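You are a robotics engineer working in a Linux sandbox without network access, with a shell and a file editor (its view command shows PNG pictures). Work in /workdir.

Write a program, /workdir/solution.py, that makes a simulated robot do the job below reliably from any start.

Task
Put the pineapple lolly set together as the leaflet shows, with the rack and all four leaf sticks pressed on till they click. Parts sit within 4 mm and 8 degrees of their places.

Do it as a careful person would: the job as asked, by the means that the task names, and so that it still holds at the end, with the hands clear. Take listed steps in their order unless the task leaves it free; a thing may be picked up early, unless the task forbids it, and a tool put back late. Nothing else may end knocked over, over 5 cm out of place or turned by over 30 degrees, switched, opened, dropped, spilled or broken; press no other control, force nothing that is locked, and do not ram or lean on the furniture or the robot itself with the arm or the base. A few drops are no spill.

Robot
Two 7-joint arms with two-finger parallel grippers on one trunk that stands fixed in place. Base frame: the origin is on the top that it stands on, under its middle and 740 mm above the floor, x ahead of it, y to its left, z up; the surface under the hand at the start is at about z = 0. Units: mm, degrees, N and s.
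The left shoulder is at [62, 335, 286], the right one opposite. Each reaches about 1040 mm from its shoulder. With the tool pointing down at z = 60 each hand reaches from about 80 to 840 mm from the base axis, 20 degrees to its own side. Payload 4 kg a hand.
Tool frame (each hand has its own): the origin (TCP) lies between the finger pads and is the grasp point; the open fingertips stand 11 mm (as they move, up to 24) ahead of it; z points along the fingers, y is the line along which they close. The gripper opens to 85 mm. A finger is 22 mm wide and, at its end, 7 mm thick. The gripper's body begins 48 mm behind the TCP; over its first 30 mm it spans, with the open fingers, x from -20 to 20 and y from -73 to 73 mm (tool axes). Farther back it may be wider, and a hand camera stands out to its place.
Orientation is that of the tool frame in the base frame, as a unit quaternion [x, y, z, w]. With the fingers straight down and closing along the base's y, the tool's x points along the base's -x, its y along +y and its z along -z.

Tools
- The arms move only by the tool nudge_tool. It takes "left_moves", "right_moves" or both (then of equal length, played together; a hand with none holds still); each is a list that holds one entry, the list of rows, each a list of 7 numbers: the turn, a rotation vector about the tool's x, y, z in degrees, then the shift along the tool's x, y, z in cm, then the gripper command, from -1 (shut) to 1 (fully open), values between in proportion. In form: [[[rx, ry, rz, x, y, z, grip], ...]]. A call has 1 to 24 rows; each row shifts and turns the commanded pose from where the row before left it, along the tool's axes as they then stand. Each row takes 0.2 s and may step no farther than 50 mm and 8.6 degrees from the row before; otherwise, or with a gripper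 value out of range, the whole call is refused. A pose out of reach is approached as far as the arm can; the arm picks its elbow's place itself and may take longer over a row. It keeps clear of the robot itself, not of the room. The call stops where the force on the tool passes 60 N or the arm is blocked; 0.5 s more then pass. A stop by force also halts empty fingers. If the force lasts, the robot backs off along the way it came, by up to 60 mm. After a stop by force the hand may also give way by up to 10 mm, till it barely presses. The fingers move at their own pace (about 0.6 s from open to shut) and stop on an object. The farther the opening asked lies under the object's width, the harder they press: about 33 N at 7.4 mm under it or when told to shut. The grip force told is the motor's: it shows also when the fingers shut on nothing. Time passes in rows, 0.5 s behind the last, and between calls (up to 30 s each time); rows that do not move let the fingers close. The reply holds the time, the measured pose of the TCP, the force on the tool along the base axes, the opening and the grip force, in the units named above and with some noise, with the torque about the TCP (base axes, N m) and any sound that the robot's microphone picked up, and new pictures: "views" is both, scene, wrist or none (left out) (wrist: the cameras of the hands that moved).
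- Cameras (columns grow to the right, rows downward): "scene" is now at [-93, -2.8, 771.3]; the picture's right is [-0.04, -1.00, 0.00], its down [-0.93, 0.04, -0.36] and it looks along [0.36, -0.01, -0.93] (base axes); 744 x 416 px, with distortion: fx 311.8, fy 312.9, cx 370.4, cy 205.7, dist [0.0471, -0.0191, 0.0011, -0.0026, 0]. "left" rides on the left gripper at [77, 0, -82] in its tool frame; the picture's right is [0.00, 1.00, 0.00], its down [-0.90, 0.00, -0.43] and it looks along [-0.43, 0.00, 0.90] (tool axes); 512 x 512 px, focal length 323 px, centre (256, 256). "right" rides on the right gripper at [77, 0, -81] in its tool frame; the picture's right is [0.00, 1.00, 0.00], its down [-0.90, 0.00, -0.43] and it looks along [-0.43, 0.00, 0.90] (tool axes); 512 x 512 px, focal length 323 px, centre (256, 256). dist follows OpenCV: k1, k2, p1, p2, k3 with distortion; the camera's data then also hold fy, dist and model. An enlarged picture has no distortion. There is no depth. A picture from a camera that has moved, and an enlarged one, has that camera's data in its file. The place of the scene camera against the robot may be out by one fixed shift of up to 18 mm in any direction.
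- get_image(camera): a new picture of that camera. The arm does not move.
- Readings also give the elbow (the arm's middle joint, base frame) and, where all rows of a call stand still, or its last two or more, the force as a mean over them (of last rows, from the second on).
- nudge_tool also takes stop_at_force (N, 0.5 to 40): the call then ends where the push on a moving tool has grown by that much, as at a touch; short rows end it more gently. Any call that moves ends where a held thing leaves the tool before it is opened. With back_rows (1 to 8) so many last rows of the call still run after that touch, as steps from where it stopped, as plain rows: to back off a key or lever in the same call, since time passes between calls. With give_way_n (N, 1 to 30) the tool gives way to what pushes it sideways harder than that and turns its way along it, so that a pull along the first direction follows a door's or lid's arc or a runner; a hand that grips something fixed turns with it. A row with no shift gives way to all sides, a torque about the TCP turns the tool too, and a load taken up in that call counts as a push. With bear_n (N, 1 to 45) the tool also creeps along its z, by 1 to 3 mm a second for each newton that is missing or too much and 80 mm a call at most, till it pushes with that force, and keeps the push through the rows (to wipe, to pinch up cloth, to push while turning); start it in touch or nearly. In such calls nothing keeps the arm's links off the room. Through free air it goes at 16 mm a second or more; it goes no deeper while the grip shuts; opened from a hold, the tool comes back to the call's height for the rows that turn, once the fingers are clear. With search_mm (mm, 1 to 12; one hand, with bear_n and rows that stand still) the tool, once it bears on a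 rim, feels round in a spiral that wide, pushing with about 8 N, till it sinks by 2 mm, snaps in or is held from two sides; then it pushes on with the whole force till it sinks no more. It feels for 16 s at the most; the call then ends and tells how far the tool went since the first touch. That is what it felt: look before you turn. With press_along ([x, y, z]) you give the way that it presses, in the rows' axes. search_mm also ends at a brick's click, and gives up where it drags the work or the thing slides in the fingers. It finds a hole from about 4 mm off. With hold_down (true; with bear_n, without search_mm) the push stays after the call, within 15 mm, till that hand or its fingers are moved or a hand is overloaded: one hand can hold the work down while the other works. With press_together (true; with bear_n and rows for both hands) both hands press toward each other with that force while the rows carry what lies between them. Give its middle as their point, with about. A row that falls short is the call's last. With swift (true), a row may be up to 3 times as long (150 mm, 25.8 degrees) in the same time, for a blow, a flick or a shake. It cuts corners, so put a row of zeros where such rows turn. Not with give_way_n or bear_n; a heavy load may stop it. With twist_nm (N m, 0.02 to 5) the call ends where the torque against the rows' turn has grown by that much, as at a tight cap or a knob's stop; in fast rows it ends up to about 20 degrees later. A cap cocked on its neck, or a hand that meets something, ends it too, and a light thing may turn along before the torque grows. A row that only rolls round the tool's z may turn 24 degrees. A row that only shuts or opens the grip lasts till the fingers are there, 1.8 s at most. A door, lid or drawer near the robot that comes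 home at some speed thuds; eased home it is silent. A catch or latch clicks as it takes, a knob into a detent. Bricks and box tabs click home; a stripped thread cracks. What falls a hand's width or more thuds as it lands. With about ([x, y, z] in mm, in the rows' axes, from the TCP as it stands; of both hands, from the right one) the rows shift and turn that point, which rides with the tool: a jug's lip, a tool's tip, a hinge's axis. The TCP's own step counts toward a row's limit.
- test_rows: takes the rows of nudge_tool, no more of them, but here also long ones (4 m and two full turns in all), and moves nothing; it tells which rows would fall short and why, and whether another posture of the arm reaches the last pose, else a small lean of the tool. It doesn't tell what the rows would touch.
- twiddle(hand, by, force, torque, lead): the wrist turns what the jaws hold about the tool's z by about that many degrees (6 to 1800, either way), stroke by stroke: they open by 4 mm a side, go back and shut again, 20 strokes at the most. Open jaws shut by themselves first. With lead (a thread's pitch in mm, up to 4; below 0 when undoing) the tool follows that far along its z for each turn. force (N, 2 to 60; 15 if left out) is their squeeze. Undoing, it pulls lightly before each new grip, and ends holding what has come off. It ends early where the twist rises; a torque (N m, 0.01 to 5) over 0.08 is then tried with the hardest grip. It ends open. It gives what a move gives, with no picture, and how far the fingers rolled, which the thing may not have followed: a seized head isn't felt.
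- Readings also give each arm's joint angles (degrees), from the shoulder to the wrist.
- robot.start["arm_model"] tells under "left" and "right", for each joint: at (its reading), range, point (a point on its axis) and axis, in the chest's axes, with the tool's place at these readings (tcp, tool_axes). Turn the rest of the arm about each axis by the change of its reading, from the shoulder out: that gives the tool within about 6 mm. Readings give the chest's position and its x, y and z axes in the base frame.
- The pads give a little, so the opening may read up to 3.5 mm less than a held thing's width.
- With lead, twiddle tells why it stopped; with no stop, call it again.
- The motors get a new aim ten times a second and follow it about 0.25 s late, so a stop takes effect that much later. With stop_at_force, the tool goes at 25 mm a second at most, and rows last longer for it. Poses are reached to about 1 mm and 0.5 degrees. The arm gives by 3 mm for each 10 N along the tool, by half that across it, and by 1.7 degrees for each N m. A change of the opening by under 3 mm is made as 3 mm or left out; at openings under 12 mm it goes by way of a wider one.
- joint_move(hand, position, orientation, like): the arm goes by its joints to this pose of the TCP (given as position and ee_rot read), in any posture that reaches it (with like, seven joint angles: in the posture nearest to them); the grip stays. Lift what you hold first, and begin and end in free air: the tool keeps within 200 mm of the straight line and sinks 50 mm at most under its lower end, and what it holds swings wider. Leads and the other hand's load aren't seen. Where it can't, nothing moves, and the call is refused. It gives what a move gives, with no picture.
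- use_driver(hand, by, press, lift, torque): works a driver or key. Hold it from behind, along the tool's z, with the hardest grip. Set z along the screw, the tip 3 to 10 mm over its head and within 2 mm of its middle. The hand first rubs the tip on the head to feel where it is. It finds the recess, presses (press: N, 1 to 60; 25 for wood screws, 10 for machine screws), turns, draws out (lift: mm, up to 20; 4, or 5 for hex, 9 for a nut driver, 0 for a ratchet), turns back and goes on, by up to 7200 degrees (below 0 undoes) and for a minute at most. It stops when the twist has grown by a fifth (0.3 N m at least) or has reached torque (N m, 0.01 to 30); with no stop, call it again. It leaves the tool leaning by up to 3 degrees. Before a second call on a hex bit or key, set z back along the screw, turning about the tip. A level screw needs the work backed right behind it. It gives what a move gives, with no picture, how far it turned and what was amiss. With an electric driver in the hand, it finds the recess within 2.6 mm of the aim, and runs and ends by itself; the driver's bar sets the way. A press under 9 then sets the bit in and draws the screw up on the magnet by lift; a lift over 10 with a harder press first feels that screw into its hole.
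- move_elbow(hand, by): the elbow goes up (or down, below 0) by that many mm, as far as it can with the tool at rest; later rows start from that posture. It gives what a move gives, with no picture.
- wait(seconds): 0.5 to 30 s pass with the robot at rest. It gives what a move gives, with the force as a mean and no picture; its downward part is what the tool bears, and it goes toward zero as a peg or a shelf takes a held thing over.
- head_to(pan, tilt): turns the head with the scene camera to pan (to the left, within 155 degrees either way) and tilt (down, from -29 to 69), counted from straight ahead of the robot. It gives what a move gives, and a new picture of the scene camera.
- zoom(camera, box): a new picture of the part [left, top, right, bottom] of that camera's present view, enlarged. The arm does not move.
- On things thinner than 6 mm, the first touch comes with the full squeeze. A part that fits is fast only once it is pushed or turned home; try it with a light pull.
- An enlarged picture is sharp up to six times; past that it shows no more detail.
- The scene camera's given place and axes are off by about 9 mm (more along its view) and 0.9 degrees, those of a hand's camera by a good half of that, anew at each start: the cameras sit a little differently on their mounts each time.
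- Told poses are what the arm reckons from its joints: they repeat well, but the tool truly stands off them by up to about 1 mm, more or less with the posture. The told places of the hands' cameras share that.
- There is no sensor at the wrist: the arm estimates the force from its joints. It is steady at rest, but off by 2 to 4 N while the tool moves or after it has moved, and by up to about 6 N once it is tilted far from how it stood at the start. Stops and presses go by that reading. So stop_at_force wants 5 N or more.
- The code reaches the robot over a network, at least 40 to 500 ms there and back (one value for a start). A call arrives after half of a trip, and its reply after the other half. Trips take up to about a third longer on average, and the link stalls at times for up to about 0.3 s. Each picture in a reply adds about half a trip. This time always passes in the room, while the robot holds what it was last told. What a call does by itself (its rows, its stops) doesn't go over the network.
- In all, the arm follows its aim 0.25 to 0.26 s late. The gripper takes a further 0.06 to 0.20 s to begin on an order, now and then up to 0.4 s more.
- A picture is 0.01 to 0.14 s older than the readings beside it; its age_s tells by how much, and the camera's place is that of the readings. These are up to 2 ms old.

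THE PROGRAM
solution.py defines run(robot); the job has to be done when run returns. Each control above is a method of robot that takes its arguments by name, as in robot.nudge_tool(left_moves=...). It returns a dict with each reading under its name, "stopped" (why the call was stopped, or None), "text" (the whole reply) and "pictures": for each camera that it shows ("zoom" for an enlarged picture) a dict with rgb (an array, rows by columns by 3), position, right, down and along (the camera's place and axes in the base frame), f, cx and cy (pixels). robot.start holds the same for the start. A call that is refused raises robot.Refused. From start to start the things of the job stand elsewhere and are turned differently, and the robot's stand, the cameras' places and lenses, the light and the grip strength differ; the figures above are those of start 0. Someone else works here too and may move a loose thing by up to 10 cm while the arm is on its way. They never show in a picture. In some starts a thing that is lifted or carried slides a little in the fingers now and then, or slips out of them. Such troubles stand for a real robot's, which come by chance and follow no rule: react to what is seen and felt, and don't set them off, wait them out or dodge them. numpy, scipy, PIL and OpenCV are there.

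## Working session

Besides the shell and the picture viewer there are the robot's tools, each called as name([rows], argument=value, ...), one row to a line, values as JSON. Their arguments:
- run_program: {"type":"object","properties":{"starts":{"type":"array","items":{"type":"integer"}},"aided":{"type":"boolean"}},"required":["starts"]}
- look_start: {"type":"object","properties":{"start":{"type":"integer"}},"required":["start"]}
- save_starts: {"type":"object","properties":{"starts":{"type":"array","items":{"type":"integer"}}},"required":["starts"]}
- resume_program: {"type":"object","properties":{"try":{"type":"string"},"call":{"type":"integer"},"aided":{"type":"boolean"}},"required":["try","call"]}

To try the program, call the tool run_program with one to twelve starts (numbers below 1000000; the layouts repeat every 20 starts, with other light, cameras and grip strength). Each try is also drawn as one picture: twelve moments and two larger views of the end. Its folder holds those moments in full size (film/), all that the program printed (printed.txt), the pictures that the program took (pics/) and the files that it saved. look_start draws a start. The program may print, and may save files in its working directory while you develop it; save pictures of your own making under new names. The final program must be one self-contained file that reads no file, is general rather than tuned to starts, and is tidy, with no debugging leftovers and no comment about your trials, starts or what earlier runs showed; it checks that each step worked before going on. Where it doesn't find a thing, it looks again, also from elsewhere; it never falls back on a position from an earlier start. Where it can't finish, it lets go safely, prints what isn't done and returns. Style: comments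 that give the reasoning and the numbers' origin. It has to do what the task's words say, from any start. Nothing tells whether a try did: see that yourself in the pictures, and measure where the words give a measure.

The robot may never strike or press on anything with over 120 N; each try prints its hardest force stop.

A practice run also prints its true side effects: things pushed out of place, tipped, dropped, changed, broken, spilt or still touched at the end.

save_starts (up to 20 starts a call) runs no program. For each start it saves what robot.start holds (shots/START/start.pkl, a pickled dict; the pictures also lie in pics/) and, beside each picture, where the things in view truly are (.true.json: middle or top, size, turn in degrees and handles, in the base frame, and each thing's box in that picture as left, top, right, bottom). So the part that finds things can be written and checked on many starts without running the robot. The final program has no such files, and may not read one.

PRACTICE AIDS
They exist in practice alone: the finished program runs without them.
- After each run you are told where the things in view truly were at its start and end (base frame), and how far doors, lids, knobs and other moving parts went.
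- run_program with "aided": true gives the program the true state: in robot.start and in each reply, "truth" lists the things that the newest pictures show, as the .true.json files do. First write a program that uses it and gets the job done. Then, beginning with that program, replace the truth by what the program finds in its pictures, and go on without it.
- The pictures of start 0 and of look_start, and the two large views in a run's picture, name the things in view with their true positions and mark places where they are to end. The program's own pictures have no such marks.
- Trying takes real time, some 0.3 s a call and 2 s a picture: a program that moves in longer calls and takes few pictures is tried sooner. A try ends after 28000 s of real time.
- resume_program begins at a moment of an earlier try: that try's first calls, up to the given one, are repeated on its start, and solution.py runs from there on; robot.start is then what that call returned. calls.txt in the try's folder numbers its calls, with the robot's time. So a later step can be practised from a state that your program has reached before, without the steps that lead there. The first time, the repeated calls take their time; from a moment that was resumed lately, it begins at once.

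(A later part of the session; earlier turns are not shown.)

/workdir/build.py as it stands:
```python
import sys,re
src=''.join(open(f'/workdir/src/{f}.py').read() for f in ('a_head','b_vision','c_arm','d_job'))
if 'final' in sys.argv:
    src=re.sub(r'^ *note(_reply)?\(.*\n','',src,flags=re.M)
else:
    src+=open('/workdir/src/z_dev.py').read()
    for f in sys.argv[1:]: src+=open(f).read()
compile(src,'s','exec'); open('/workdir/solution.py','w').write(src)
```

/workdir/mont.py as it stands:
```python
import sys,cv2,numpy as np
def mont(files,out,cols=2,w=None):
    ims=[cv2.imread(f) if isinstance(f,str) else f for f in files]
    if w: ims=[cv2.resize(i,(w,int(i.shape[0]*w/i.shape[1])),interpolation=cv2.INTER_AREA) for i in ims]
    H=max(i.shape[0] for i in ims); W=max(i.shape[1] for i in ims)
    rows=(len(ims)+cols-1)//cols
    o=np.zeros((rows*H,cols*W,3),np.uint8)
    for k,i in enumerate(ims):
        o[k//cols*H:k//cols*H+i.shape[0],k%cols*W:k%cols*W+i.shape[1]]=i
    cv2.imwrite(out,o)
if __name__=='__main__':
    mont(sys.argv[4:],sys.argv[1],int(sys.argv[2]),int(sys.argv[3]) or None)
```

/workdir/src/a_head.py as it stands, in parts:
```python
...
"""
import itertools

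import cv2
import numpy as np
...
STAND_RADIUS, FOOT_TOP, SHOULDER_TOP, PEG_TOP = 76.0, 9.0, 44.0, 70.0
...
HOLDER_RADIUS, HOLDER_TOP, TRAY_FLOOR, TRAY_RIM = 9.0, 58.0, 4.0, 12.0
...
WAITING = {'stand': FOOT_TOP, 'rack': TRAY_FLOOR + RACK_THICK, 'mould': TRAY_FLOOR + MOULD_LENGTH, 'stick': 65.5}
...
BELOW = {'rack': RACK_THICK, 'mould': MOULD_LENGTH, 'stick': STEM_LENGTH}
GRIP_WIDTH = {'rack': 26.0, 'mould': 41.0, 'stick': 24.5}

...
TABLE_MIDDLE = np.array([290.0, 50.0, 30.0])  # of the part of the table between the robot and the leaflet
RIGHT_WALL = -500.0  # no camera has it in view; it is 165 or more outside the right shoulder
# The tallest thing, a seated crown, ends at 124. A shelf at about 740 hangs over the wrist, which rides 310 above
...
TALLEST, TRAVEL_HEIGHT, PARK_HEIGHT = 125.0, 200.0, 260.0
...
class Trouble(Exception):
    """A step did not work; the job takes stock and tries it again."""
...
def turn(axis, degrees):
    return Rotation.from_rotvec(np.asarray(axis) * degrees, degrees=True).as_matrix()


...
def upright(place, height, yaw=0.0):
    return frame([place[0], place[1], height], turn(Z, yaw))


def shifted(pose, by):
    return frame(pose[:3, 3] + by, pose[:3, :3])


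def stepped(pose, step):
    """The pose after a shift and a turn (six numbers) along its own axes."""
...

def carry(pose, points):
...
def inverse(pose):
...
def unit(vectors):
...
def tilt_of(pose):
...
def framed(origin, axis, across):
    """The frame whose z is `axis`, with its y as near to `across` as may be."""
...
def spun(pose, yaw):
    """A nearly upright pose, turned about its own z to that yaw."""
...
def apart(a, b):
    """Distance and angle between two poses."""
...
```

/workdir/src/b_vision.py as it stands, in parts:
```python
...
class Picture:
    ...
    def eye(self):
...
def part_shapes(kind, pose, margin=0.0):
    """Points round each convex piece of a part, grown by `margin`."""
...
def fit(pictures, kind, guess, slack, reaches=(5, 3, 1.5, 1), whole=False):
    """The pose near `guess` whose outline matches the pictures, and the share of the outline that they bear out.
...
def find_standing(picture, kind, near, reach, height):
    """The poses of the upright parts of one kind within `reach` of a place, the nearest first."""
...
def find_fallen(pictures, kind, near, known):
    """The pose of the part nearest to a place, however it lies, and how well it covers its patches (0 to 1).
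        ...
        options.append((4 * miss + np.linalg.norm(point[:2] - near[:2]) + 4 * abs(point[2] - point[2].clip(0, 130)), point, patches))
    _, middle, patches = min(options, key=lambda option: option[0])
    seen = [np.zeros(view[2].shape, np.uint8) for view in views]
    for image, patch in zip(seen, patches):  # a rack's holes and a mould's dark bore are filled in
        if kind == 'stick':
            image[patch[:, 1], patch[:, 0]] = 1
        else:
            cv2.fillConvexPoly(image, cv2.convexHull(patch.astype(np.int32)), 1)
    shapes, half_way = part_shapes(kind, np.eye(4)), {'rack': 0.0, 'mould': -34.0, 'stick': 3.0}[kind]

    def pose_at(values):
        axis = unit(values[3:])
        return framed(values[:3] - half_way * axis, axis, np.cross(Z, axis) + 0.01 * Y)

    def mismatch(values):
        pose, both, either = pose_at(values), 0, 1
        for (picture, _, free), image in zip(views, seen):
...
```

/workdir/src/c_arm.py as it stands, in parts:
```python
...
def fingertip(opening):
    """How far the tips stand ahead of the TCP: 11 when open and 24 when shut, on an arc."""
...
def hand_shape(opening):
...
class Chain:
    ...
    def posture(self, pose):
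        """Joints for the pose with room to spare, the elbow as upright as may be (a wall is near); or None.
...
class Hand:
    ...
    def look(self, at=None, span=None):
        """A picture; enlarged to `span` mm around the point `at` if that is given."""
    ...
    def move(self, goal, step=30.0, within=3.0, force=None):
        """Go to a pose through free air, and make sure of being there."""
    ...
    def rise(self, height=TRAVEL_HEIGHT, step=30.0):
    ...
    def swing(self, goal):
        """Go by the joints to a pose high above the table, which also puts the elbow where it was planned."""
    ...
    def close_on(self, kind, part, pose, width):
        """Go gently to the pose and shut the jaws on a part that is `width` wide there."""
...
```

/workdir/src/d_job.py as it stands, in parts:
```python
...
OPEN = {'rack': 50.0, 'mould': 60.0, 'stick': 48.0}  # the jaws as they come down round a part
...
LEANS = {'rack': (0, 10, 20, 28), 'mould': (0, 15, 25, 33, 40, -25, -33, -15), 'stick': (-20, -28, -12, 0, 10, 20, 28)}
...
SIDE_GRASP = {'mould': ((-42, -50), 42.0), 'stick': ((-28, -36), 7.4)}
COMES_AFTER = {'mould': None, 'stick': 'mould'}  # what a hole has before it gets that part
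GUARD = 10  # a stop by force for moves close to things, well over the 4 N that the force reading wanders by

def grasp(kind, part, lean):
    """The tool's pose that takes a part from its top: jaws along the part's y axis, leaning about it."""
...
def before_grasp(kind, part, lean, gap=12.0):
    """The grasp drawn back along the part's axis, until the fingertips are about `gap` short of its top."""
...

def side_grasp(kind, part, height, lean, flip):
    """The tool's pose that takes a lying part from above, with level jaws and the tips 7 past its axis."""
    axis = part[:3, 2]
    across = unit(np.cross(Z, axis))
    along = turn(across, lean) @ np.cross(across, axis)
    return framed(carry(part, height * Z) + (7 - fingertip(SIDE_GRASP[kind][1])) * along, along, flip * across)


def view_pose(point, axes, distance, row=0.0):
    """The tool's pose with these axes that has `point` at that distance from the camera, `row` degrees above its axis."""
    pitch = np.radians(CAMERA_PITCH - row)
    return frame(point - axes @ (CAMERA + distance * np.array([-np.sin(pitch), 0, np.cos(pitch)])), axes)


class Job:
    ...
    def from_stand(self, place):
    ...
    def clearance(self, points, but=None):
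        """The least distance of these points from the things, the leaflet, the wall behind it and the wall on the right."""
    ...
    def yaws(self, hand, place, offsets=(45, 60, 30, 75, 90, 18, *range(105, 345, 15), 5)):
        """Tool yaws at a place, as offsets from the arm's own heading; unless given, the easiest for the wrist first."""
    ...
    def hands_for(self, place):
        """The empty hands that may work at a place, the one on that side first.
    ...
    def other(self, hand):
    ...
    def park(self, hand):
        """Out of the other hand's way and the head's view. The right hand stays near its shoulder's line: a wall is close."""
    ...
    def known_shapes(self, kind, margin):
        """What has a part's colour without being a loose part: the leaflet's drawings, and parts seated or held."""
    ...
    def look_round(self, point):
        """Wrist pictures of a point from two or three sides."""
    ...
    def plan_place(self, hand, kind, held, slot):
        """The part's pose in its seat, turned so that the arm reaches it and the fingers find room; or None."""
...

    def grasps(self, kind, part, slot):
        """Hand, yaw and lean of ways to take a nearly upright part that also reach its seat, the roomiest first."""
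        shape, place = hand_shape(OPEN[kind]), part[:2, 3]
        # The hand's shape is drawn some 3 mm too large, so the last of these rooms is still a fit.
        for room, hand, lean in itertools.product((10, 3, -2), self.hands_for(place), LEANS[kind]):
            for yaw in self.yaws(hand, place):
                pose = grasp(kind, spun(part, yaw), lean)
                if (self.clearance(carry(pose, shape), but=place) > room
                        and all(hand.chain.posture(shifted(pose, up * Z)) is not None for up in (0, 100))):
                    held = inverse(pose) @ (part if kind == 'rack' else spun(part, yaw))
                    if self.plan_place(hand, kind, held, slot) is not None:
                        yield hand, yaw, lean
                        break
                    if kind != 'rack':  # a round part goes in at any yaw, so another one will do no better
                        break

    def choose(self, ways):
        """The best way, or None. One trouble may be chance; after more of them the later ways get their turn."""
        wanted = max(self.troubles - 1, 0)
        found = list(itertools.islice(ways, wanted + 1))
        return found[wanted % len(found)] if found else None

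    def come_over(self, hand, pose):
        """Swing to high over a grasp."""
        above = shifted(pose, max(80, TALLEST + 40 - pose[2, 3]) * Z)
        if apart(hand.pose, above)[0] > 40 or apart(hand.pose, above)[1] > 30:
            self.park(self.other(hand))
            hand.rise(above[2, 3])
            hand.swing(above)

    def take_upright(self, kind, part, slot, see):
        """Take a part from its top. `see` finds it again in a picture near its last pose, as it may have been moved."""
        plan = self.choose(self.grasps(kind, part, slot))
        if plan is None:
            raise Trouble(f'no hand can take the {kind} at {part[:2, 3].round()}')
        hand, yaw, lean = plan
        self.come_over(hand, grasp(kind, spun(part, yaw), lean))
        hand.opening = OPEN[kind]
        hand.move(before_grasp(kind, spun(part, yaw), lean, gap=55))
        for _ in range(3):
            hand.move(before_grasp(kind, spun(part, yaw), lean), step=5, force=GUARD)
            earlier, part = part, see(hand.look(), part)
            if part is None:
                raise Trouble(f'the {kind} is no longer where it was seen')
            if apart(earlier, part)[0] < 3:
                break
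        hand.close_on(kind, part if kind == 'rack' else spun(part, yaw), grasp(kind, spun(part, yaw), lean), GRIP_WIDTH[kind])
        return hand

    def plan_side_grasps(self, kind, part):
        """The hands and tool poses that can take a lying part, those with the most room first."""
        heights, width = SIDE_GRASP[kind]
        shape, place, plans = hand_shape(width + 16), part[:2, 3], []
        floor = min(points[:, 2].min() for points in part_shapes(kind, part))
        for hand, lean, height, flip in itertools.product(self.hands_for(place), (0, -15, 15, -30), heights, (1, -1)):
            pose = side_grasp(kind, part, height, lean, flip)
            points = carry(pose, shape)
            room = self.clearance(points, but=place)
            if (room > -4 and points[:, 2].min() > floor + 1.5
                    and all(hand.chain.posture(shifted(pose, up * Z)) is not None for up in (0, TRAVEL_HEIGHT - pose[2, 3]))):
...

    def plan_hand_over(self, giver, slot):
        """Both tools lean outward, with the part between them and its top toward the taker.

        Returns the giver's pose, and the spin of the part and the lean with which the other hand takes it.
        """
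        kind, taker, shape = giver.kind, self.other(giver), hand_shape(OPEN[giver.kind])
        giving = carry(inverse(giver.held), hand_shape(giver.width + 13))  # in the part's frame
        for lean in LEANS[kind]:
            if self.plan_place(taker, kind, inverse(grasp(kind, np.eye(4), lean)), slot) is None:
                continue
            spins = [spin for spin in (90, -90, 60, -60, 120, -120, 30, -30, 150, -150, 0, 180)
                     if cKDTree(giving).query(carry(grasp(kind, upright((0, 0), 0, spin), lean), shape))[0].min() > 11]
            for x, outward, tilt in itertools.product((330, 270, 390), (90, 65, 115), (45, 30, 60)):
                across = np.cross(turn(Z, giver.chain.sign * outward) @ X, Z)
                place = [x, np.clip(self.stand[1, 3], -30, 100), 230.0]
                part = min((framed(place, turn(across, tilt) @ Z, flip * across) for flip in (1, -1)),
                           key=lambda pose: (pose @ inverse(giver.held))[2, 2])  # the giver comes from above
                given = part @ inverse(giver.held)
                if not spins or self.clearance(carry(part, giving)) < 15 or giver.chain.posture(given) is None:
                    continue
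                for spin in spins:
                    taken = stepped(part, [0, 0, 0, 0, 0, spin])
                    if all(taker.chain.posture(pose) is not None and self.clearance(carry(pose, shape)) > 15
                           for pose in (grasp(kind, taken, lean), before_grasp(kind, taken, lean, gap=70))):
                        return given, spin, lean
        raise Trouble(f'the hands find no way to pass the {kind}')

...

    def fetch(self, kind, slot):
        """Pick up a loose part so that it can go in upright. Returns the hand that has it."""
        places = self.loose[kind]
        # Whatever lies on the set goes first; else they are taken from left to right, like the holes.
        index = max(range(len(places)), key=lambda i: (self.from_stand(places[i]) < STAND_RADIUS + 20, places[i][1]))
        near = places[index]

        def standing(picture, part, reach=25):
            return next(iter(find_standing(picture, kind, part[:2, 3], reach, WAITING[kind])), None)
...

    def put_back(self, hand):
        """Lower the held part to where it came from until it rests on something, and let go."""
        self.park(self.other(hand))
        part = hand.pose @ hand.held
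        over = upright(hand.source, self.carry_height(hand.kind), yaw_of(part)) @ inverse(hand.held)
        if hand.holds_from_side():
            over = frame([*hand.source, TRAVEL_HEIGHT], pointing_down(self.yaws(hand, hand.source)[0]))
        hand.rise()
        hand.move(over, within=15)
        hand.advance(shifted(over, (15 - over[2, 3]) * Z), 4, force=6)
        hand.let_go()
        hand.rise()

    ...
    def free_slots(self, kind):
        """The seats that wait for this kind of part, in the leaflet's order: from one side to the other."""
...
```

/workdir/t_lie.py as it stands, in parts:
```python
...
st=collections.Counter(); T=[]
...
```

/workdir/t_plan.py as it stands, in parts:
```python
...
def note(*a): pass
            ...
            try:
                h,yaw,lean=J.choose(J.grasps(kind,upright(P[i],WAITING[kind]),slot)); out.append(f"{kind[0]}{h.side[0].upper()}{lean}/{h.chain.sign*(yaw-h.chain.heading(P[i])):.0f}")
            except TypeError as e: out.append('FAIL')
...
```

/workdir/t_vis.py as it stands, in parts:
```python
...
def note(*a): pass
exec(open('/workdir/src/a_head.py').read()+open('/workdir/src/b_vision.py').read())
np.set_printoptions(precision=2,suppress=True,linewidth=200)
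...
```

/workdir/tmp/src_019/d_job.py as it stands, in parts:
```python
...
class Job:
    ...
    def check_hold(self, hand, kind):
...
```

```bash
cd /workdir && python3 mont.py tmp/m.jpg 3 460 $(python3 pic.py 020_start3:212) $(python3 pic.py 020_start3:215) $(python3 pic.py 020_start8:92) $(python3 pic.py 020_start8:95) $(python3 pic.py 020_start14:159) $(python3 pic.py 020_start14:172) 2>&1 | tail -3; cat pic.py; sed -n 165,180p runs/020_start14/calls.txt | cut -c1-100
```

```text
import glob,sys,os
def pic(run,call):
    d=glob.glob(f'/workdir/runs/{run}')[0]
    calls=[int(l.split()[0]) for l in open(d+'/calls.txt') if l.split()[3].rstrip(',:') in('get_image','zoom','head_to')]
    files=[f for f in sorted(glob.glob(d+'/pics/*.png'),key=lambda f:int(os.path.basename(f).split('_')[0])) if not os.path.basename(f).startswith('000')]
    return files[calls.index(call)-(len(calls)-len(files))][:-4]
if __name__=='__main__':
    print(*[pic(a.split(':')[0],int(a.split(':')[1]))+'.png' for a in sys.argv[1:]])
165 316.5 s joint_move
166 316.8 s get_image
167 320.2 s joint_move
168 323.1 s joint_move
169 328.8 s joint_move
170 329.2 s get_image
171 330.9 s nudge_tool
172 337.4 s joint_move
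173 337.7 s get_image
174 342.3 s joint_move
175 342.6 s get_image
176 347.1 s joint_move
177 347.4 s get_image
178 348.7 s nudge_tool
179 349.7 s nudge_tool
180 351.0 s nudge_toolTraceback (most recent call last):
  File "/workdir/pic.py", line 8, in <module>
    print(*[pic(a.split(':')[0],int(a.split(':')[1]))+'.png' for a in sys.argv[1:]])
            ~~~^^^^^^^^^^^^^^^^^^^^^^^^^^^^^^^^^^^^^^
  File "/workdir/pic.py", line 6, in pic
    return files[calls.index(call)-(len(calls)-len(files))][:-4]
                 ~~~~~~~~~~~^^^^^^
ValueError: 212 is not in list
Traceback (most recent call last):
  File "/workdir/pic.py", line 8, in <module>
    print(*[pic(a.split(':')[0],int(a.split(':')[1]))+'.png' for a in sys.argv[1:]])
            ~~~^^^^^^^^^^^^^^^^^^^^^^^^^^^^^^^^^^^^^^
  File "/workdir/pic.py", line 6, in pic
    return files[calls.index(call)-(len(calls)-len(files))][:-4]
                 ~~~~~~~~~~~^^^^^^
ValueError: 92 is not in list
Traceback (most recent call last):
  File "/workdir/pic.py", line 8, in <module>
    print(*[pic(a.split(':')[0],int(a.split(':')[1]))+'.png' for a in sys.argv[1:]])
            ~~~^^^^^^^^^^^^^^^^^^^^^^^^^^^^^^^^^^^^^^
  File "/workdir/pic.py", line 6, in pic
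    return files[calls.index(call)-(len(calls)-len(files))][:-4]
                 ~~~~~~~~~~~^^^^^^
ValueError: 159 is not in list
Traceback (most recent call last):
  File "/workdir/pic.py", line 8, in <module>
    print(*[pic(a.split(':')[0],int(a.split(':')[1]))+'.png' for a in sys.argv[1:]])
            ~~~^^^^^^^^^^^^^^^^^^^^^^^^^^^^^^^^^^^^^^
  File "/workdir/pic.py", line 6, in pic
    return files[calls.index(call)-(len(calls)-len(files))][:-4]
                 ~~~~~~~~~~~^^^^^^
ValueError: 172 is not in list
```

```bash
cd /workdir && sed -i "s/    return files\[calls.index(call)/    call=max(c for c in calls if c<=call)\n    return files[calls.index(call)/" pic.py && python3 mont.py tmp/m.jpg 3 460 $(python3 pic.py 020_start3:213 020_start3:217 020_start8:93 020_start8:97 020_start14:173 020_start14:177)
```

```text
(no output)
```

View /workdir/tmp/m.jpg

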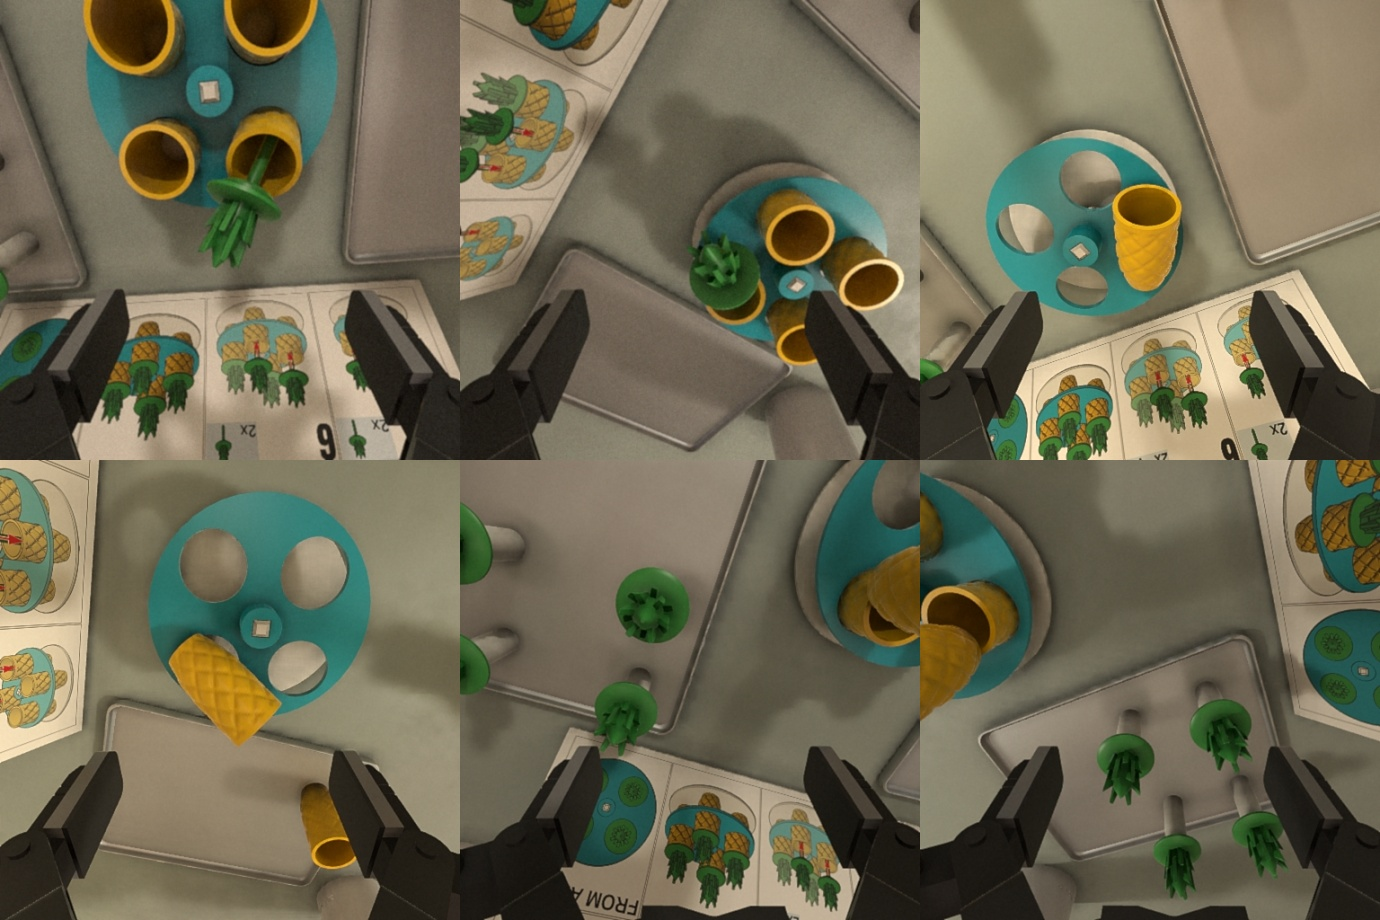

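```bash
cd /workdir && python3 - <<'E'
p='src/d_job.py'; s=open(p).read()

old=s[s.index("def side_grasp("):s.index("def view_pose(")]
new='''def side_grasp(kind, part, height, lean, roll, flip):
    """The tool's pose that takes a lying part from above, leant along it and rolled round it.

    The tips go 7 past its axis; less under a roll, which brings one of them nearer to the table.
    """
    axis = part[:3, 2]
    across = turn(axis, roll) @ unit(np.cross(Z, axis))
    along = turn(across, lean) @ np.cross(across, axis)
    past = 7 - abs(roll) / 8
    return framed(carry(part, height * Z) + (past - fingertip(SIDE_GRASP[kind][1])) * along, along, flip * across)


'''
s=s.replace(old,new)

old=s[s.index("    def grasps(self"):s.index("    def choose(self")]
new='''    def top_grasps(self, kind, part, slot):
        """Hand, yaw and lean of the ways to take a part by its top that also reach its seat, the roomiest first."""
        shape, place = hand_shape(OPEN[kind]), part[:2, 3]
        for room, hand, lean in itertools.product(ROOMS, self.hands_for(place), LEANS[kind]):
            for yaw in self.yaws(hand, place):
                turned = spun(part, yaw)
                pose, before = grasp(kind, turned, lean), before_grasp(kind, turned, lean, gap=55)
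                points = np.vstack([carry(pose, shape), carry(before, shape)])
                if (points[:, 2].min() > TRAY_FLOOR + 1 and self.clearance(points, but=place) > room
                        and all(hand.chain.posture(each) is not None for each in (pose, before, above(pose)))):
                    if self.plan_place(hand, kind, inverse(pose) @ (part if kind == 'rack' else turned), slot) is not None:
                        yield hand, yaw, lean
                        break
                    if kind != 'rack':  # a round part goes in at any yaw, so another one will do no better
                        break

    def side_grasps(self, kind, part):
        """Hand and tool pose of the ways to take a lying mould or stick from the side, the roomiest first."""
        heights, width = SIDE_GRASP[kind]
        shape, place = hand_shape(width + 16), part[:2, 3]
        floor = min(points[:, 2].min() for points in part_shapes(kind, part))
        for room, roll, hand in itertools.product(ROOMS, (0, 18, -18, 32, -32), self.hands_for(place)):
            for lean, height, flip in itertools.product((0, -15, 15, -30), heights, (1, -1)):
                pose = side_grasp(kind, part, height, lean, roll, flip)
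                points = carry(pose, shape)
                if (points[:, 2].min() > floor + 1 and self.clearance(points, but=place) > room
                        and all(hand.chain.posture(each) is not None for each in (pose, above(pose)))):
                    yield hand, pose
                    break

'''
s=s.replace(old,new)

old=s[s.index("    def come_over(self"):s.index("    def plan_hand_over(self")]
new='''    def come_over(self, hand, pose):
        """Swing to high over a grasp."""
        goal = above(pose)
        if apart(hand.pose, goal)[0] > 40 or apart(hand.pose, goal)[1] > 30:
            self.park(self.other(hand))
            hand.rise(goal[2, 3])
            hand.swing(goal)

    def take_by_top(self, kind, part, see, hand, yaw, lean):
        """`see` finds the part again in a picture near its last pose: someone may have moved it in the meantime."""
        self.come_over(hand, grasp(kind, spun(part, yaw), lean))
        hand.opening = OPEN[kind]
        hand.move(before_grasp(kind, spun(part, yaw), lean, gap=55))
        for _ in range(3):
            hand.move(before_grasp(kind, spun(part, yaw), lean), step=5, force=GUARD)
            earlier, part = part, see(hand.look(), part)
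            if part is None:
                raise Trouble(f'the {kind} is no longer where it was seen')
            if apart(earlier, part)[0] < 3:
                break
        hand.close_on(kind, part if kind == 'rack' else spun(part, yaw), grasp(kind, spun(part, yaw), lean), GRIP_WIDTH[kind])
        return hand

    def take_by_side(self, kind, part, hand, pose):
        """Take a fallen mould or stick from the side, and lift it clear."""
        width = SIDE_GRASP[kind][1]
        self.come_over(hand, pose)
        hand.opening = width + 16
        hand.move(stepped(pose, [0, 0, -45, 0, 0, 0]), step=5, force=GUARD)
        hand.close_on(kind, part, pose, width)
        # The jaws have put the part's axis in their middle plane.
        hand.held = framed(hand.held[:3, 3] * [1, 0, 1], unit(hand.held[:3, 2] * [1, 0, 1]), Y)
        hand.rise(step=15)
        hand.check_hold()
        return hand

'''
s=s.replace(old,new)

s=s.replace('''def side_grasp(kind''','''def above(pose):
    return shifted(pose, max(80, TALLEST + 40 - pose[2, 3]) * Z)


def side_grasp(kind''')
s=s.replace('''GUARD = 10 ''','''ROOMS = (10, 3, -2)  # round the hand, as wished for in turn; its shape is drawn some 3 too large, so the last still fits
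GUARD = 10 ''')

old=s[s.index("    def fetch(self"):s.index("    def put_back(self")]
new='''    def locate(self, kind, near):
        """The pose of a loose part that is not simply standing where it was seen."""
        point = np.append(near, 40)
        for _ in range(3):
            pictures = self.look_round(point)
            others = [pose for pose in find_standing(pictures[0], kind, point, 150, WAITING[kind])
                      if np.linalg.norm(pose[:2, 3] - point[:2]) > 45]
            known = self.known_shapes(kind, 4) + [shape for pose in others for shape in part_shapes(kind, pose, 4)]
            part, cover = find_fallen(pictures, kind, point, known)
            if part is None:
                break
            earlier, point = point, carry(part, HALF_WAY[kind] * Z)
            if np.linalg.norm(point - earlier) < 60:  # else it was near the pictures' edges, and may have been cut off
                if cover > 0.5:
                    return part
                break
        raise Trouble(f'the {kind} is not where it was seen')

    def fetch(self, kind, slot):
        """Pick up a loose part. Returns the hand that has it."""
        places = self.loose[kind]
        # Whatever lies on the set goes first; else they are taken from left to right, like the holes. One that keeps
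        # giving trouble waits until its neighbours have made room.
        order = sorted(range(len(places)), key=lambda i: (self.from_stand(places[i]) > STAND_RADIUS + 20, -places[i][1]))
        index = order[self.troubles // 4 % len(order)]

        def standing(picture, part, reach=25):
            return next(iter(find_standing(picture, kind, part[:2, 3], reach, WAITING[kind])), None)

        def leaning(picture, part):
            slack = (3, 3, 1, 1, 1, 3 if kind == 'rack' else 0.01)
            pose, support = fit([picture], kind, part, slack, reaches=(4, 2.5, 1.5, 1), whole=tilt_of(part) > 30)
            note('standing', kind, pose, support)
            return pose if support > 0.25 else None

        part, see = upright(places[index], WAITING[kind]), standing
        way = self.from_stand(places[index]) > STAND_RADIUS + 20 and self.choose(self.top_grasps(kind, part, slot))
        if way:  # a first look from high up, as the head's places are out by up to 30
            self.come_over(way[0], grasp(kind, spun(part, way[1]), way[2]))
            part = standing(way[0].look(), part, reach=45)
        if not way or part is None:
            part, see = self.locate(kind, places[index]), leaning
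        places[index] = part[:2, 3]
        if kind == 'stick' and see is standing and self.holders:
            self.holders[np.argmin([np.linalg.norm(place - part[:2, 3]) for place in self.holders])] = part[:2, 3]
        by_top = self.top_grasps(kind, part, slot) if tilt_of(part) < 80 else ()
        by_side = self.side_grasps(kind, part) if kind != 'rack' and tilt_of(part) > 40 else ()
        take = self.choose(itertools.chain((partial(self.take_by_top, kind, part, see, *way) for way in by_top),
                                           (partial(self.take_by_side, kind, part, *way) for way in by_side)))
        if take is None:
            raise Trouble(f'no hand can take the {kind} at {part[:2, 3].round()}')
        hand = take()
        del places[index]
        return hand

'''
s=s.replace(old,new)
open(p,'w').write(s)

p='src/a_head.py'; s=open(p).read()
s=s.replace("import itertools\n","import itertools\nfrom functools import partial\n")
s=s.replace("GRIP_WIDTH = {","HALF_WAY = {'rack': 0.0, 'mould': -34.0, 'stick': 3.0}  # the middle of what shows of it\nGRIP_WIDTH = {")
s=s.replace("RIGHT_WALL = -500.0  # no camera has it in view; it is 165 or more outside the right shoulder","RIGHT_WALL = -500.0  # the nearest that the wall on the right stands: 165 outside the shoulder")
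open(p,'w').write(s)
p='src/b_vision.py'; s=open(p).read()
s=s.replace("shapes, half_way = part_shapes(kind, np.eye(4)), {'rack': 0.0, 'mould': -34.0, 'stick': 3.0}[kind]","shapes = part_shapes(kind, np.eye(4))").replace("half_way * axis","HALF_WAY[kind] * axis")
open(p,'w').write(s)
E
sed -i 's/J\.grasps(/J.top_grasps(/' t_mc.py t_plan.py; cat t_lie.py; python3 t_mc.py 1 100 m | grep -E "FAIL|rack|stick"
```

```text
from t_plan import *
rng=np.random.default_rng(0); import collections
st=collections.Counter(); T=[]
for trial in range(120):
    n=trial%20; J,g=job(n); kind=('mould','stick')[trial//20%2]
    J.rack_on=True; J.slots=['mould','mould',None,None] if kind=='mould' else ['stick','mould','stick','mould']
    J.holders=[np.array(t['centre'][:2]) for t in g('leaf stick')]; J.loose['stick']=J.holders[:4 if kind=='mould' else 1]
    while 1:
        mid=np.array([rng.uniform(130,420),J.stand[1,3]+rng.uniform(-300,300),0])
        rise=0 if kind=='mould' else rng.choice([19,-17]); ax=turn(Z,rng.uniform(0,360))@turn(Y,-rise)@X
        part=framed(mid+[0,0,22]+(36*ax if kind=='mould' else 0),ax,np.cross(Z,ax))
        if J.clearance(np.vstack(part_shapes(kind,part)))>-1: break
    t=time.time(); P=J.plan_side_grasps(kind,part); t1=time.time()-t
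    if not P: st[kind,'nopick']+=1; print(n,kind,part[:3,3],ax*10,'clear',round(J.clearance(np.vstack(part_shapes(kind,part))))); continue
    h,pose=P[0]; h.kind=kind; h.held=inverse(pose)@part; h.held=framed(h.held[:3,3]*[1,0,1],unit(h.held[:3,2]*[1,0,1]),Y); h.reply=dict(h.reply); h.reply[h.side+'_width']=SIDE_GRASP[kind][1]
    t=time.time()
    try:
        given,spin,lean=J.plan_hand_over(h,J.free_slots(kind)[0]); st[kind,'ok',spin,lean,round(tilt_of(given))]+=1
    except Trouble: st[kind,'nopass']+=1; print('nopass',n,h.side,h.held[:3,3],h.held[:3,2]*10,[J.plan_place(J.other(h),kind,inverse(grasp(kind,np.eye(4),l)),J.free_slots(kind)[0]) is not None for l in LEANS[kind]])
    T.append((t1,time.time()-t))
for k in sorted(st,key=str): print(k,st[k])
print(np.max(T,0)*100)
('rack', '', 0, '') 72
('rack', '', 10, '') 1
('rack', 'moved', 0, '') 25
('rack', 'moved', 10, '') 2
('stick', '', -20, '') 400
```

```bash
cd /workdir && python3 - <<'E'
s=open('t_lie.py').read()
s=s.replace("    t=time.time(); P=J.plan_side_grasps(kind,part); t1=time.time()-t\n","""    t=time.time()
    if tilt_of(part)<80 and J.choose(J.top_grasps(kind,part,J.free_slots(kind)[0])): st[kind,'top']+=1; continue
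    P=list(itertools.islice(J.side_grasps(kind,part),1)); t1=time.time()-t
""").replace("range(120)","range(240)")
open('t_lie.py','w').write(s)
E
time python3 t_lie.py
```

```text
16 mould [201. 243.  22.] [ 8. -6.  0.] clear 43
17 mould [372.  15.  22.] [ 1. 10.  0.] clear 6
18 stick [ 341. -245.   22.] [-7.  6.  3.] clear 10
14 mould [ 333. -204.   22.] [ 9. -4.  0.] clear 13
12 stick [ 142. -202.   22.] [5. 8. 3.] clear 47
11 mould [212. 287.  22.] [ 8. -6.  0.] clear 36
13 mould [ 406. -114.   22.] [  1. -10.   0.] clear 3
14 mould [ 332. -174.   22.] [10.  1.  0.] clear 9
13 mould [ 244. -274.   22.] [  1. -10.   0.] clear -1
18 mould [155. 261.  22.] [ 4. -9.  0.] clear 2
13 stick [ 238. -215.   22.] [-9.  4. -3.] clear 18
16 stick [ 240. -122.   22.] [-9. -4. -3.] clear 5
3 mould [147. 237.  22.] [4. 9. 0.] clear 29
4 stick [ 316. -219.   22.] [-4. -9.  3.] clear -1
14 stick [ 208. -233.   22.] [9. 4. 3.] clear 37
13 mould [ 339. -242.   22.] [9. 3. 0.] clear 8
19 mould [193. 299.  22.] [10. -2.  0.] clear 15
18 stick [ 232. -274.   22.] [8. 4. 3.] clear 9
('mould', 'nopick') 11
('mould', 'ok', -90, 0, 105) 3
('mould', 'ok', -90, 0, 120) 2
('mould', 'ok', -90, 0, 135) 7
('mould', 'ok', -90, 0, 150) 1
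('mould', 'ok', -90, 0, 90) 1
('mould', 'ok', -90, 15, 150) 1
('mould', 'ok', 0, 0, 150) 8
('mould', 'ok', 180, 15, 150) 1
('mould', 'ok', 90, 0, 105) 4
('mould', 'ok', 90, 0, 120) 18
('mould', 'ok', 90, 0, 135) 54
('mould', 'ok', 90, 0, 150) 9
('stick', 'nopick') 7
('stick', 'ok', -90, -20, 105) 3
('stick', 'ok', -90, -20, 120) 3
('stick', 'ok', -90, -20, 135) 14
('stick', 'ok', -90, -20, 150) 4
('stick', 'ok', 30, -20, 150) 8
('stick', 'ok', 90, -20, 105) 3
('stick', 'ok', 90, -20, 120) 19
('stick', 'ok', 90, -20, 135) 30
('stick', 'ok', 90, -20, 150) 9
('stick', 'top') 20
[40. 10.]
real	0m29.300s
user	0m28.503s
sys	0m0.996s
```

```bash
cd /workdir && sed -i 's/itertools.product((0, -15, 15, -30), heights/itertools.product((0, -15, 15, -30, 30, -42, 42), heights/' src/d_job.py && python3 t_lie.py | grep -v "'ok'"; cat > tmp/cfg.py <<'E'

SEED=1; P_DROP={'rack':0,'mould':.3,'stick':.15}; PHASES=[0,1,1,1]
E
python3 build.py tmp/cfg.py src/x_drop.py
```

```text
nopass 0 left [-36.   0.  -6.] [-9.  0. -5.] [True, True, True, True, True, True, True, True]
nopass 8 left [-36.   0.  -6.] [-9.  0. -5.] [True, True, True, True, True, True, True, True]
nopass 16 left [36.  0. -6.] [ 9. -0. -5.] [True, True, True, True, True, True, True, True]
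17 mould [372.  15.  22.] [ 1. 10.  0.] clear 6
18 stick [ 341. -245.   22.] [-7.  6.  3.] clear 10
14 mould [ 333. -204.   22.] [ 9. -4.  0.] clear 13
12 stick [ 142. -202.   22.] [5. 8. 3.] clear 47
nopass 3 left [-36.   0.  -4.] [-9.  0. -5.] [True, True, True, True, True, True, True, True]
nopass 5 left [36.  0. -6.] [ 9. -0. -5.] [True, True, True, True, True, True, True, True]
nopass 9 left [-36.   0.  -6.] [-9. -0. -5.] [True, True, True, True, True, True, True, True]
nopass 11 left [36.  0. -6.] [ 9. -0. -5.] [True, True, True, True, True, True, True, True]
13 mould [ 406. -114.   22.] [  1. -10.   0.] clear 3
14 mould [ 332. -174.   22.] [10.  1.  0.] clear 9
nopass 16 right [-36.   0.  -6.] [-9.  0. -5.] [True, True, True, True, True, True, True, True]
13 mould [ 244. -274.   22.] [  1. -10.   0.] clear -1
nopass 18 left [ 31.   0. -11.] [ 7.  0. -7.] [True, True, True, True, True, True, True, True]
nopass 6 right [-21.  -0.  -2.] [-7. -0. -7.] [True, True, True, True, True, True, True]
16 stick [ 240. -122.   22.] [-9. -4. -3.] clear 5
3 mould [147. 237.  22.] [4. 9. 0.] clear 29
nopass 8 right [-36.   0.  -4.] [-9.  0. -5.] [True, True, True, True, True, True, True, True]
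4 stick [ 316. -219.   22.] [-4. -9.  3.] clear -1
nopass 14 right [21.  0. -2.] [ 7. -0. -7.] [True, True, True, True, True, True, True]
nopass 1 right [-36.  -0.  -4.] [-9. -0. -5.] [True, True, True, True, True, True, True, True]
nopass 4 left [-36.  -0.  -6.] [-9. -0. -5.] [True, True, True, True, True, True, True, True]
13 mould [ 339. -242.   22.] [9. 3. 0.] clear 8
nopass 19 left [36.  0. -6.] [ 9. -0. -5.] [True, True, True, True, True, True, True, True]
nopass 2 left [-21.  -0.   2.] [-7.  0. -7.] [True, True, True, True, True, True, True]
nopass 18 right [21.  0. -2.] [ 7.  0. -7.] [True, True, True, True, True, True, True]
('mould', 'nopass') 13
('mould', 'nopick') 7
('stick', 'nopass') 4
('stick', 'nopick') 4
('stick', 'top') 20
[49. 42.]
```

run_program(starts=[0,2,5,9,11,16], aided=true)

```text
start 0: the program ran to its end; ended at 583 s after 301 calls; force stops 0; side effects: none; picture: runs/022_start0/film.png
truly, at the start (base frame, mm): lolly stand middle [277.0, -1.0, 35.0], turned -91.0 degrees; lolly mould middle [180.0, 255.0, 40.0], turned -90.0 degrees; lolly mould middle [179.0, 165.0, 40.0], turned -90.0 degrees; lolly mould middle [179.0, -170.0, 40.0], turned -91.0 degrees; lolly mould middle [178.0, -260.0, 40.0], turned -91.0 degrees; lolly rack middle [312.0, 209.0, 16.0], turned -75.0 degrees; leaf stick middle [359.0, -157.0, 56.0], turned -91.0 degrees; leaf stick middle [357.0, -277.0, 56.0], turned -91.0 degrees; leaf stick middle [281.0, -156.0, 56.0], turned -91.0 degrees; leaf stick middle [279.0, -276.0, 56.0], turned -91.0 degrees; leaflet middle [525.0, -105.0, 133.0], turned -91.0 degrees; baking tray middle [270.0, 209.0, 6.0], turned -90.0 degrees; baking tray middle [268.0, -216.0, 29.0], turned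 -91.0 degrees
truly, at the end (base frame, mm): lolly stand middle [275.0, -1.0, 35.0], turned -91.0 degrees; lolly mould middle [243.0, 32.0, 45.0], turned -118.0 degrees; lolly mould middle [309.0, 31.0, 45.0], turned 165.0 degrees; lolly mould middle [242.0, -33.0, 45.0], turned -71.0 degrees; lolly mould middle [307.0, -34.0, 45.0], turned 140.0 degrees; lolly rack middle [275.0, -1.0, 56.0], turned -91.0 degrees; leaf stick middle [309.0, 31.0, 73.0], turned -64.0 degrees; leaf stick middle [307.0, -34.0, 73.0], turned -53.0 degrees; leaf stick middle [243.0, 32.0, 73.0], turned -53.0 degrees; leaf stick middle [242.0, -33.0, 73.0], turned -6.0 degrees; baking tray middle [269.0, -208.0, 29.0], turned -92.0 degrees; baking tray middle [270.0, 210.0, 6.0], turned -90.0 degrees; leaflet middle [525.0, -105.0, 133.0], turned -91.0 degrees
#84 done TESTDROP mould 1 [245.  95. 194.]
#88 trouble the mould has left the fingers
#158 done TESTDROP mould 1 [ 254. -142.  195.]
#162 trouble the mould has left the fingers
#300 done True [stick stick stick stick]
real 239 s cpu 8

start 2: the program ran to its end; ended at 583 s after 321 calls; force stops 0; side effects: none; picture: runs/022_start2/film.png
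truly, at the start (base frame, mm): lolly stand middle [255.0, 34.0, 35.0], turned -20.0 degrees; lolly mould middle [233.0, 300.0, 40.0], turned -90.0 degrees; lolly mould middle [233.0, 210.0, 40.0], turned -90.0 degrees; lolly mould middle [224.0, -159.0, 40.0], turned -87.0 degrees; lolly mould middle [228.0, -249.0, 40.0], turned -87.0 degrees; lolly rack middle [365.0, 255.0, 16.0], turned -75.0 degrees; leaf stick middle [404.0, -136.0, 56.0], turned -87.0 degrees; leaf stick middle [409.0, -256.0, 56.0], turned -87.0 degrees; leaf stick middle [326.0, -139.0, 56.0], turned -87.0 degrees; leaf stick middle [331.0, -259.0, 56.0], turned -87.0 degrees; leaflet middle [579.0, 27.0, 133.0], turned -88.0 degrees; baking tray middle [316.0, -200.0, 29.0], turned -87.0 degrees; baking tray middle [323.0, 255.0, 6.0], turned -90.0 degrees
truly, at the end (base frame, mm): lolly stand middle [255.0, 35.0, 35.0], turned -20.0 degrees; lolly mould middle [236.0, 76.0, 45.0], turned -157.0 degrees; lolly mould middle [296.0, 55.0, 45.0], turned -103.0 degrees; lolly mould middle [214.0, 15.0, 45.0], turned -65.0 degrees; lolly mould middle [274.0, -8.0, 45.0], turned -102.0 degrees; lolly rack middle [255.0, 35.0, 56.0], turned -110.0 degrees; leaf stick middle [236.0, 76.0, 73.0], turned -52.0 degrees; leaf stick middle [214.0, 15.0, 73.0], turned 160.0 degrees; leaf stick middle [296.0, 55.0, 73.0], turned -64.0 degrees; leaf stick middle [274.0, -8.0, 73.0], turned -31.0 degrees; baking tray middle [316.0, -200.0, 29.0], turned -87.0 degrees; baking tray middle [323.0, 255.0, 6.0], turned -90.0 degrees
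#67 done TESTDROP mould 1 [293.  76. 194.]
#71 trouble the mould has left the fingers
#135 trouble the mould is no longer where it was seen
#229 done TESTDROP stick 1 [ 390. -227.  227.]
#233 trouble the stick has left the fingers
#320 done True [stick stick stick stick]
real 224 s cpu 7

start 5: the program ran to its end; ended at 1266 s after 550 calls; force stops 0; side effects: none; picture: runs/022_start5/film.png
truly, at the start (base frame, mm): lolly stand middle [392.0, 125.0, 35.0], turned -174.0 degrees; lolly mould middle [233.0, 400.0, 40.0], turned -90.0 degrees; lolly mould middle [233.0, 310.0, 40.0], turned -90.0 degrees; lolly mould middle [224.0, -54.0, 40.0], turned -88.0 degrees; lolly mould middle [227.0, -144.0, 40.0], turned -88.0 degrees; lolly rack middle [365.0, 355.0, 16.0], turned -75.0 degrees; leaf stick middle [403.0, -34.0, 56.0], turned -88.0 degrees; leaf stick middle [407.0, -153.0, 56.0], turned -88.0 degrees; leaf stick middle [325.0, -36.0, 56.0], turned -88.0 degrees; leaf stick middle [329.0, -156.0, 56.0], turned -88.0 degrees; leaflet middle [590.0, 46.0, 133.0], turned -90.0 degrees; baking tray middle [323.0, 355.0, 6.0], turned -90.0 degrees; baking tray middle [315.0, -96.0, 29.0], turned -88.0 degrees
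truly, at the end (base frame, mm): lolly stand middle [393.0, 125.0, 35.0], turned -174.0 degrees; lolly mould middle [422.0, 160.0, 45.0], turned -110.0 degrees; lolly mould middle [411.0, 221.0, 21.0], turned -105.0 degrees; lolly mould middle [358.0, 153.0, 45.0], turned -134.0 degrees; lolly mould middle [428.0, 96.0, 45.0], turned -133.0 degrees; lolly rack middle [393.0, 125.0, 56.0], turned -84.0 degrees; leaf stick middle [403.0, -34.0, 56.0], turned -88.0 degrees; leaf stick middle [407.0, -153.0, 56.0], turned -88.0 degrees; leaf stick middle [325.0, -36.0, 56.0], turned -88.0 degrees; leaf stick middle [329.0, -156.0, 56.0], turned -88.0 degrees; baking tray middle [323.0, 355.0, 6.0], turned -90.0 degrees; baking tray middle [315.0, -96.0, 29.0], turned -88.0 degrees
#67 done TESTDROP mould 1 [340. 267. 195.]
#71 trouble the mould has left the fingers
#135 done TESTDROP mould 1 [332. 229. 194.]
#139 trouble the mould has left the fingers
#163 trouble no hand can take the mould at [446. 212.]
#186 trouble no hand can take the mould at [446. 212.]
#209 trouble no hand can take the mould at [446. 212.]
#252 trouble no hand can take the mould at [446. 212.]
#275 trouble no hand can take the mould at [446. 212.]
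#298 trouble no hand can take the mould at [446. 212.]
#321 trouble no hand can take the mould at [446. 212.]
#363 trouble no hand can take the mould at [446. 212.]
#386 trouble no hand can take the mould at [446. 212.]
#409 trouble no hand can take the mould at [446. 212.]
#432 trouble no hand can take the mould at [446. 212.]
#455 trouble no hand can take the mould at [446. 212.]
#478 trouble no hand can take the mould at [446. 212.]
#501 trouble no hand can take the mould at [446. 212.]
#524 trouble no hand can take the mould at [446. 212.]
#547 trouble no hand can take the mould at [446. 212.]
#549 done True [mould mould None mould]
Not done: 0 rack, 1 moulds and 4 sticks are not in place (no hand can take the mould at [446. 212.]).
real 443 s cpu 32

start 9: the program ran to its end; ended at 427 s after 238 calls; force stops 0; side effects: none; picture: runs/022_start9/film.png
truly, at the start (base frame, mm): lolly stand middle [274.0, 7.0, 35.0], turned -94.0 degrees; lolly mould middle [178.0, 267.0, 40.0], turned -92.0 degrees; lolly mould middle [174.0, 177.0, 40.0], turned -92.0 degrees; lolly mould middle [180.0, -177.0, 40.0], turned -90.0 degrees; lolly mould middle [179.0, -267.0, 40.0], turned -90.0 degrees; lolly rack middle [308.0, 217.0, 16.0], turned -77.0 degrees; leaf stick middle [360.0, -163.0, 56.0], turned -90.0 degrees; leaf stick middle [359.0, -283.0, 56.0], turned -90.0 degrees; leaf stick middle [282.0, -163.0, 56.0], turned -90.0 degrees; leaf stick middle [281.0, -283.0, 56.0], turned -90.0 degrees; leaflet middle [536.0, -10.0, 133.0], turned -89.0 degrees; baking tray middle [270.0, -222.0, 29.0], turned -90.0 degrees
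truly, at the end (base frame, mm): lolly stand middle [274.0, 6.0, 35.0], turned -94.0 degrees; lolly mould middle [245.0, 40.0, 45.0], turned -120.0 degrees; lolly mould middle [308.0, 35.0, 45.0], turned -66.0 degrees; lolly mould middle [238.0, -25.0, 45.0], turned -69.0 degrees; lolly mould middle [303.0, -29.0, 45.0], turned -98.0 degrees; lolly rack middle [274.0, 6.0, 56.0], turned -95.0 degrees; leaf stick middle [308.0, 35.0, 73.0], turned -65.0 degrees; leaf stick middle [303.0, -29.0, 73.0], turned -48.0 degrees; leaf stick middle [245.0, 40.0, 73.0], turned -50.0 degrees; leaf stick middle [238.0, -25.0, 73.0], turned 1.0 degrees; baking tray middle [268.0, -224.0, 29.0], turned -91.0 degrees; baking tray middle [266.0, 218.0, 6.0], turned -92.0 degrees; leaflet middle [536.0, -10.0, 133.0], turned -89.0 degrees
#85 done TESTDROP mould 1 [198. 153. 194.]
#89 trouble the mould has left the fingers
#237 done True [stick stick stick stick]
real 169 s cpu 6

start 11: the program ran to its end; ended at 370 s after 231 calls; force stops 0; side effects: none; picture: runs/022_start11/film.png
truly, at the start (base frame, mm): lolly stand middle [222.0, 26.0, 35.0], turned -97.0 degrees; lolly mould middle [223.0, 292.0, 40.0], turned -88.0 degrees; lolly mould middle [226.0, 202.0, 40.0], turned -88.0 degrees; lolly mould middle [233.0, -140.0, 40.0], turned -90.0 degrees; lolly mould middle [233.0, -230.0, 40.0], turned -90.0 degrees; lolly rack middle [357.0, 251.0, 16.0], turned -73.0 degrees; leaf stick middle [413.0, -125.0, 56.0], turned -90.0 degrees; leaf stick middle [413.0, -245.0, 56.0], turned -90.0 degrees; leaf stick middle [335.0, -125.0, 56.0], turned -90.0 degrees; leaf stick middle [335.0, -245.0, 56.0], turned -90.0 degrees; leaflet middle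 [573.0, 35.0, 133.0], turned -90.0 degrees; baking tray middle [315.0, 250.0, 6.0], turned -88.0 degrees; baking tray middle [323.0, -185.0, 29.0], turned -90.0 degrees
truly, at the end (base frame, mm): lolly stand middle [222.0, 26.0, 35.0], turned -96.0 degrees; lolly mould middle [193.0, 63.0, 45.0], turned -123.0 degrees; lolly mould middle [257.0, 55.0, 45.0], turned -96.0 degrees; lolly mould middle [186.0, -4.0, 45.0], turned -69.0 degrees; lolly mould middle [251.0, -10.0, 45.0], turned -132.0 degrees; lolly rack middle [222.0, 26.0, 56.0], turned -96.0 degrees; leaf stick middle [193.0, 63.0, 73.0], turned -94.0 degrees; leaf stick middle [251.0, -10.0, 73.0], turned -45.0 degrees; leaf stick middle [257.0, 55.0, 73.0], turned -63.0 degrees; leaf stick middle [186.0, -4.0, 73.0], turned -8.0 degrees; baking tray middle [323.0, -185.0, 29.0], turned -90.0 degrees; baking tray middle [315.0, 250.0, 6.0], turned -88.0 degrees
#116 trouble the mould is no longer where it was seen
#230 done True [stick stick stick stick]
real 156 s cpu 5

start 16: the program ran to its end; ended at 725 s after 373 calls; force stops 0; side effects: none; picture: runs/022_start16/film.png
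truly, at the start (base frame, mm): lolly stand middle [267.0, -18.0, 35.0], turned -93.0 degrees; lolly mould middle [175.0, 239.0, 40.0], turned -90.0 degrees; lolly mould middle [175.0, 149.0, 40.0], turned -90.0 degrees; lolly mould middle [183.0, -190.0, 40.0], turned -90.0 degrees; lolly mould middle [183.0, -280.0, 40.0], turned -90.0 degrees; lolly rack middle [307.0, 194.0, 16.0], turned -75.0 degrees; leaf stick middle [363.0, -175.0, 56.0], turned -90.0 degrees; leaf stick middle [363.0, -295.0, 56.0], turned -90.0 degrees; leaf stick middle [285.0, -175.0, 56.0], turned -90.0 degrees; leaf stick middle [285.0, -295.0, 56.0], turned -90.0 degrees; leaflet middle [528.0, -27.0, 133.0], turned -90.0 degrees; baking tray middle [273.0, -235.0, 29.0], turned -90.0 degrees
truly, at the end (base frame, mm): lolly stand middle [267.0, -19.0, 35.0], turned -93.0 degrees; lolly mould middle [235.0, 15.0, 45.0], turned -114.0 degrees; lolly mould middle [302.0, 12.0, 45.0], turned -63.0 degrees; lolly mould middle [233.0, -50.0, 45.0], turned -67.0 degrees; lolly mould middle [298.0, -53.0, 45.0], turned -79.0 degrees; lolly rack middle [267.0, -19.0, 56.0], turned -93.0 degrees; leaf stick middle [302.0, 12.0, 73.0], turned -120.0 degrees; leaf stick middle [233.0, -50.0, 73.0], turned 101.0 degrees; leaf stick middle [235.0, 15.0, 73.0], turned -48.0 degrees; leaf stick middle [298.0, -53.0, 73.0], turned -5.0 degrees; baking tray middle [273.0, -235.0, 29.0], turned -90.0 degrees; baking tray middle [265.0, 194.0, 6.0], turned -90.0 degrees; leaflet middle [528.0, -27.0, 133.0], turned -90.0 degrees
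#83 done TESTDROP mould 1 [301.   7. 194.]
#87 trouble the mould has left the fingers
#183 done TESTDROP stick 1 [314. -20. 226.]
#187 trouble the stick has left the fingers
#256 done TESTDROP stick 1 [ 322. -214.  227.]
#260 trouble the stick has left the fingers
#286 trouble no hand can take the stick at [ 267. -240.]
#372 done True [stick stick stick stick]
real 279 s cpu 11
```

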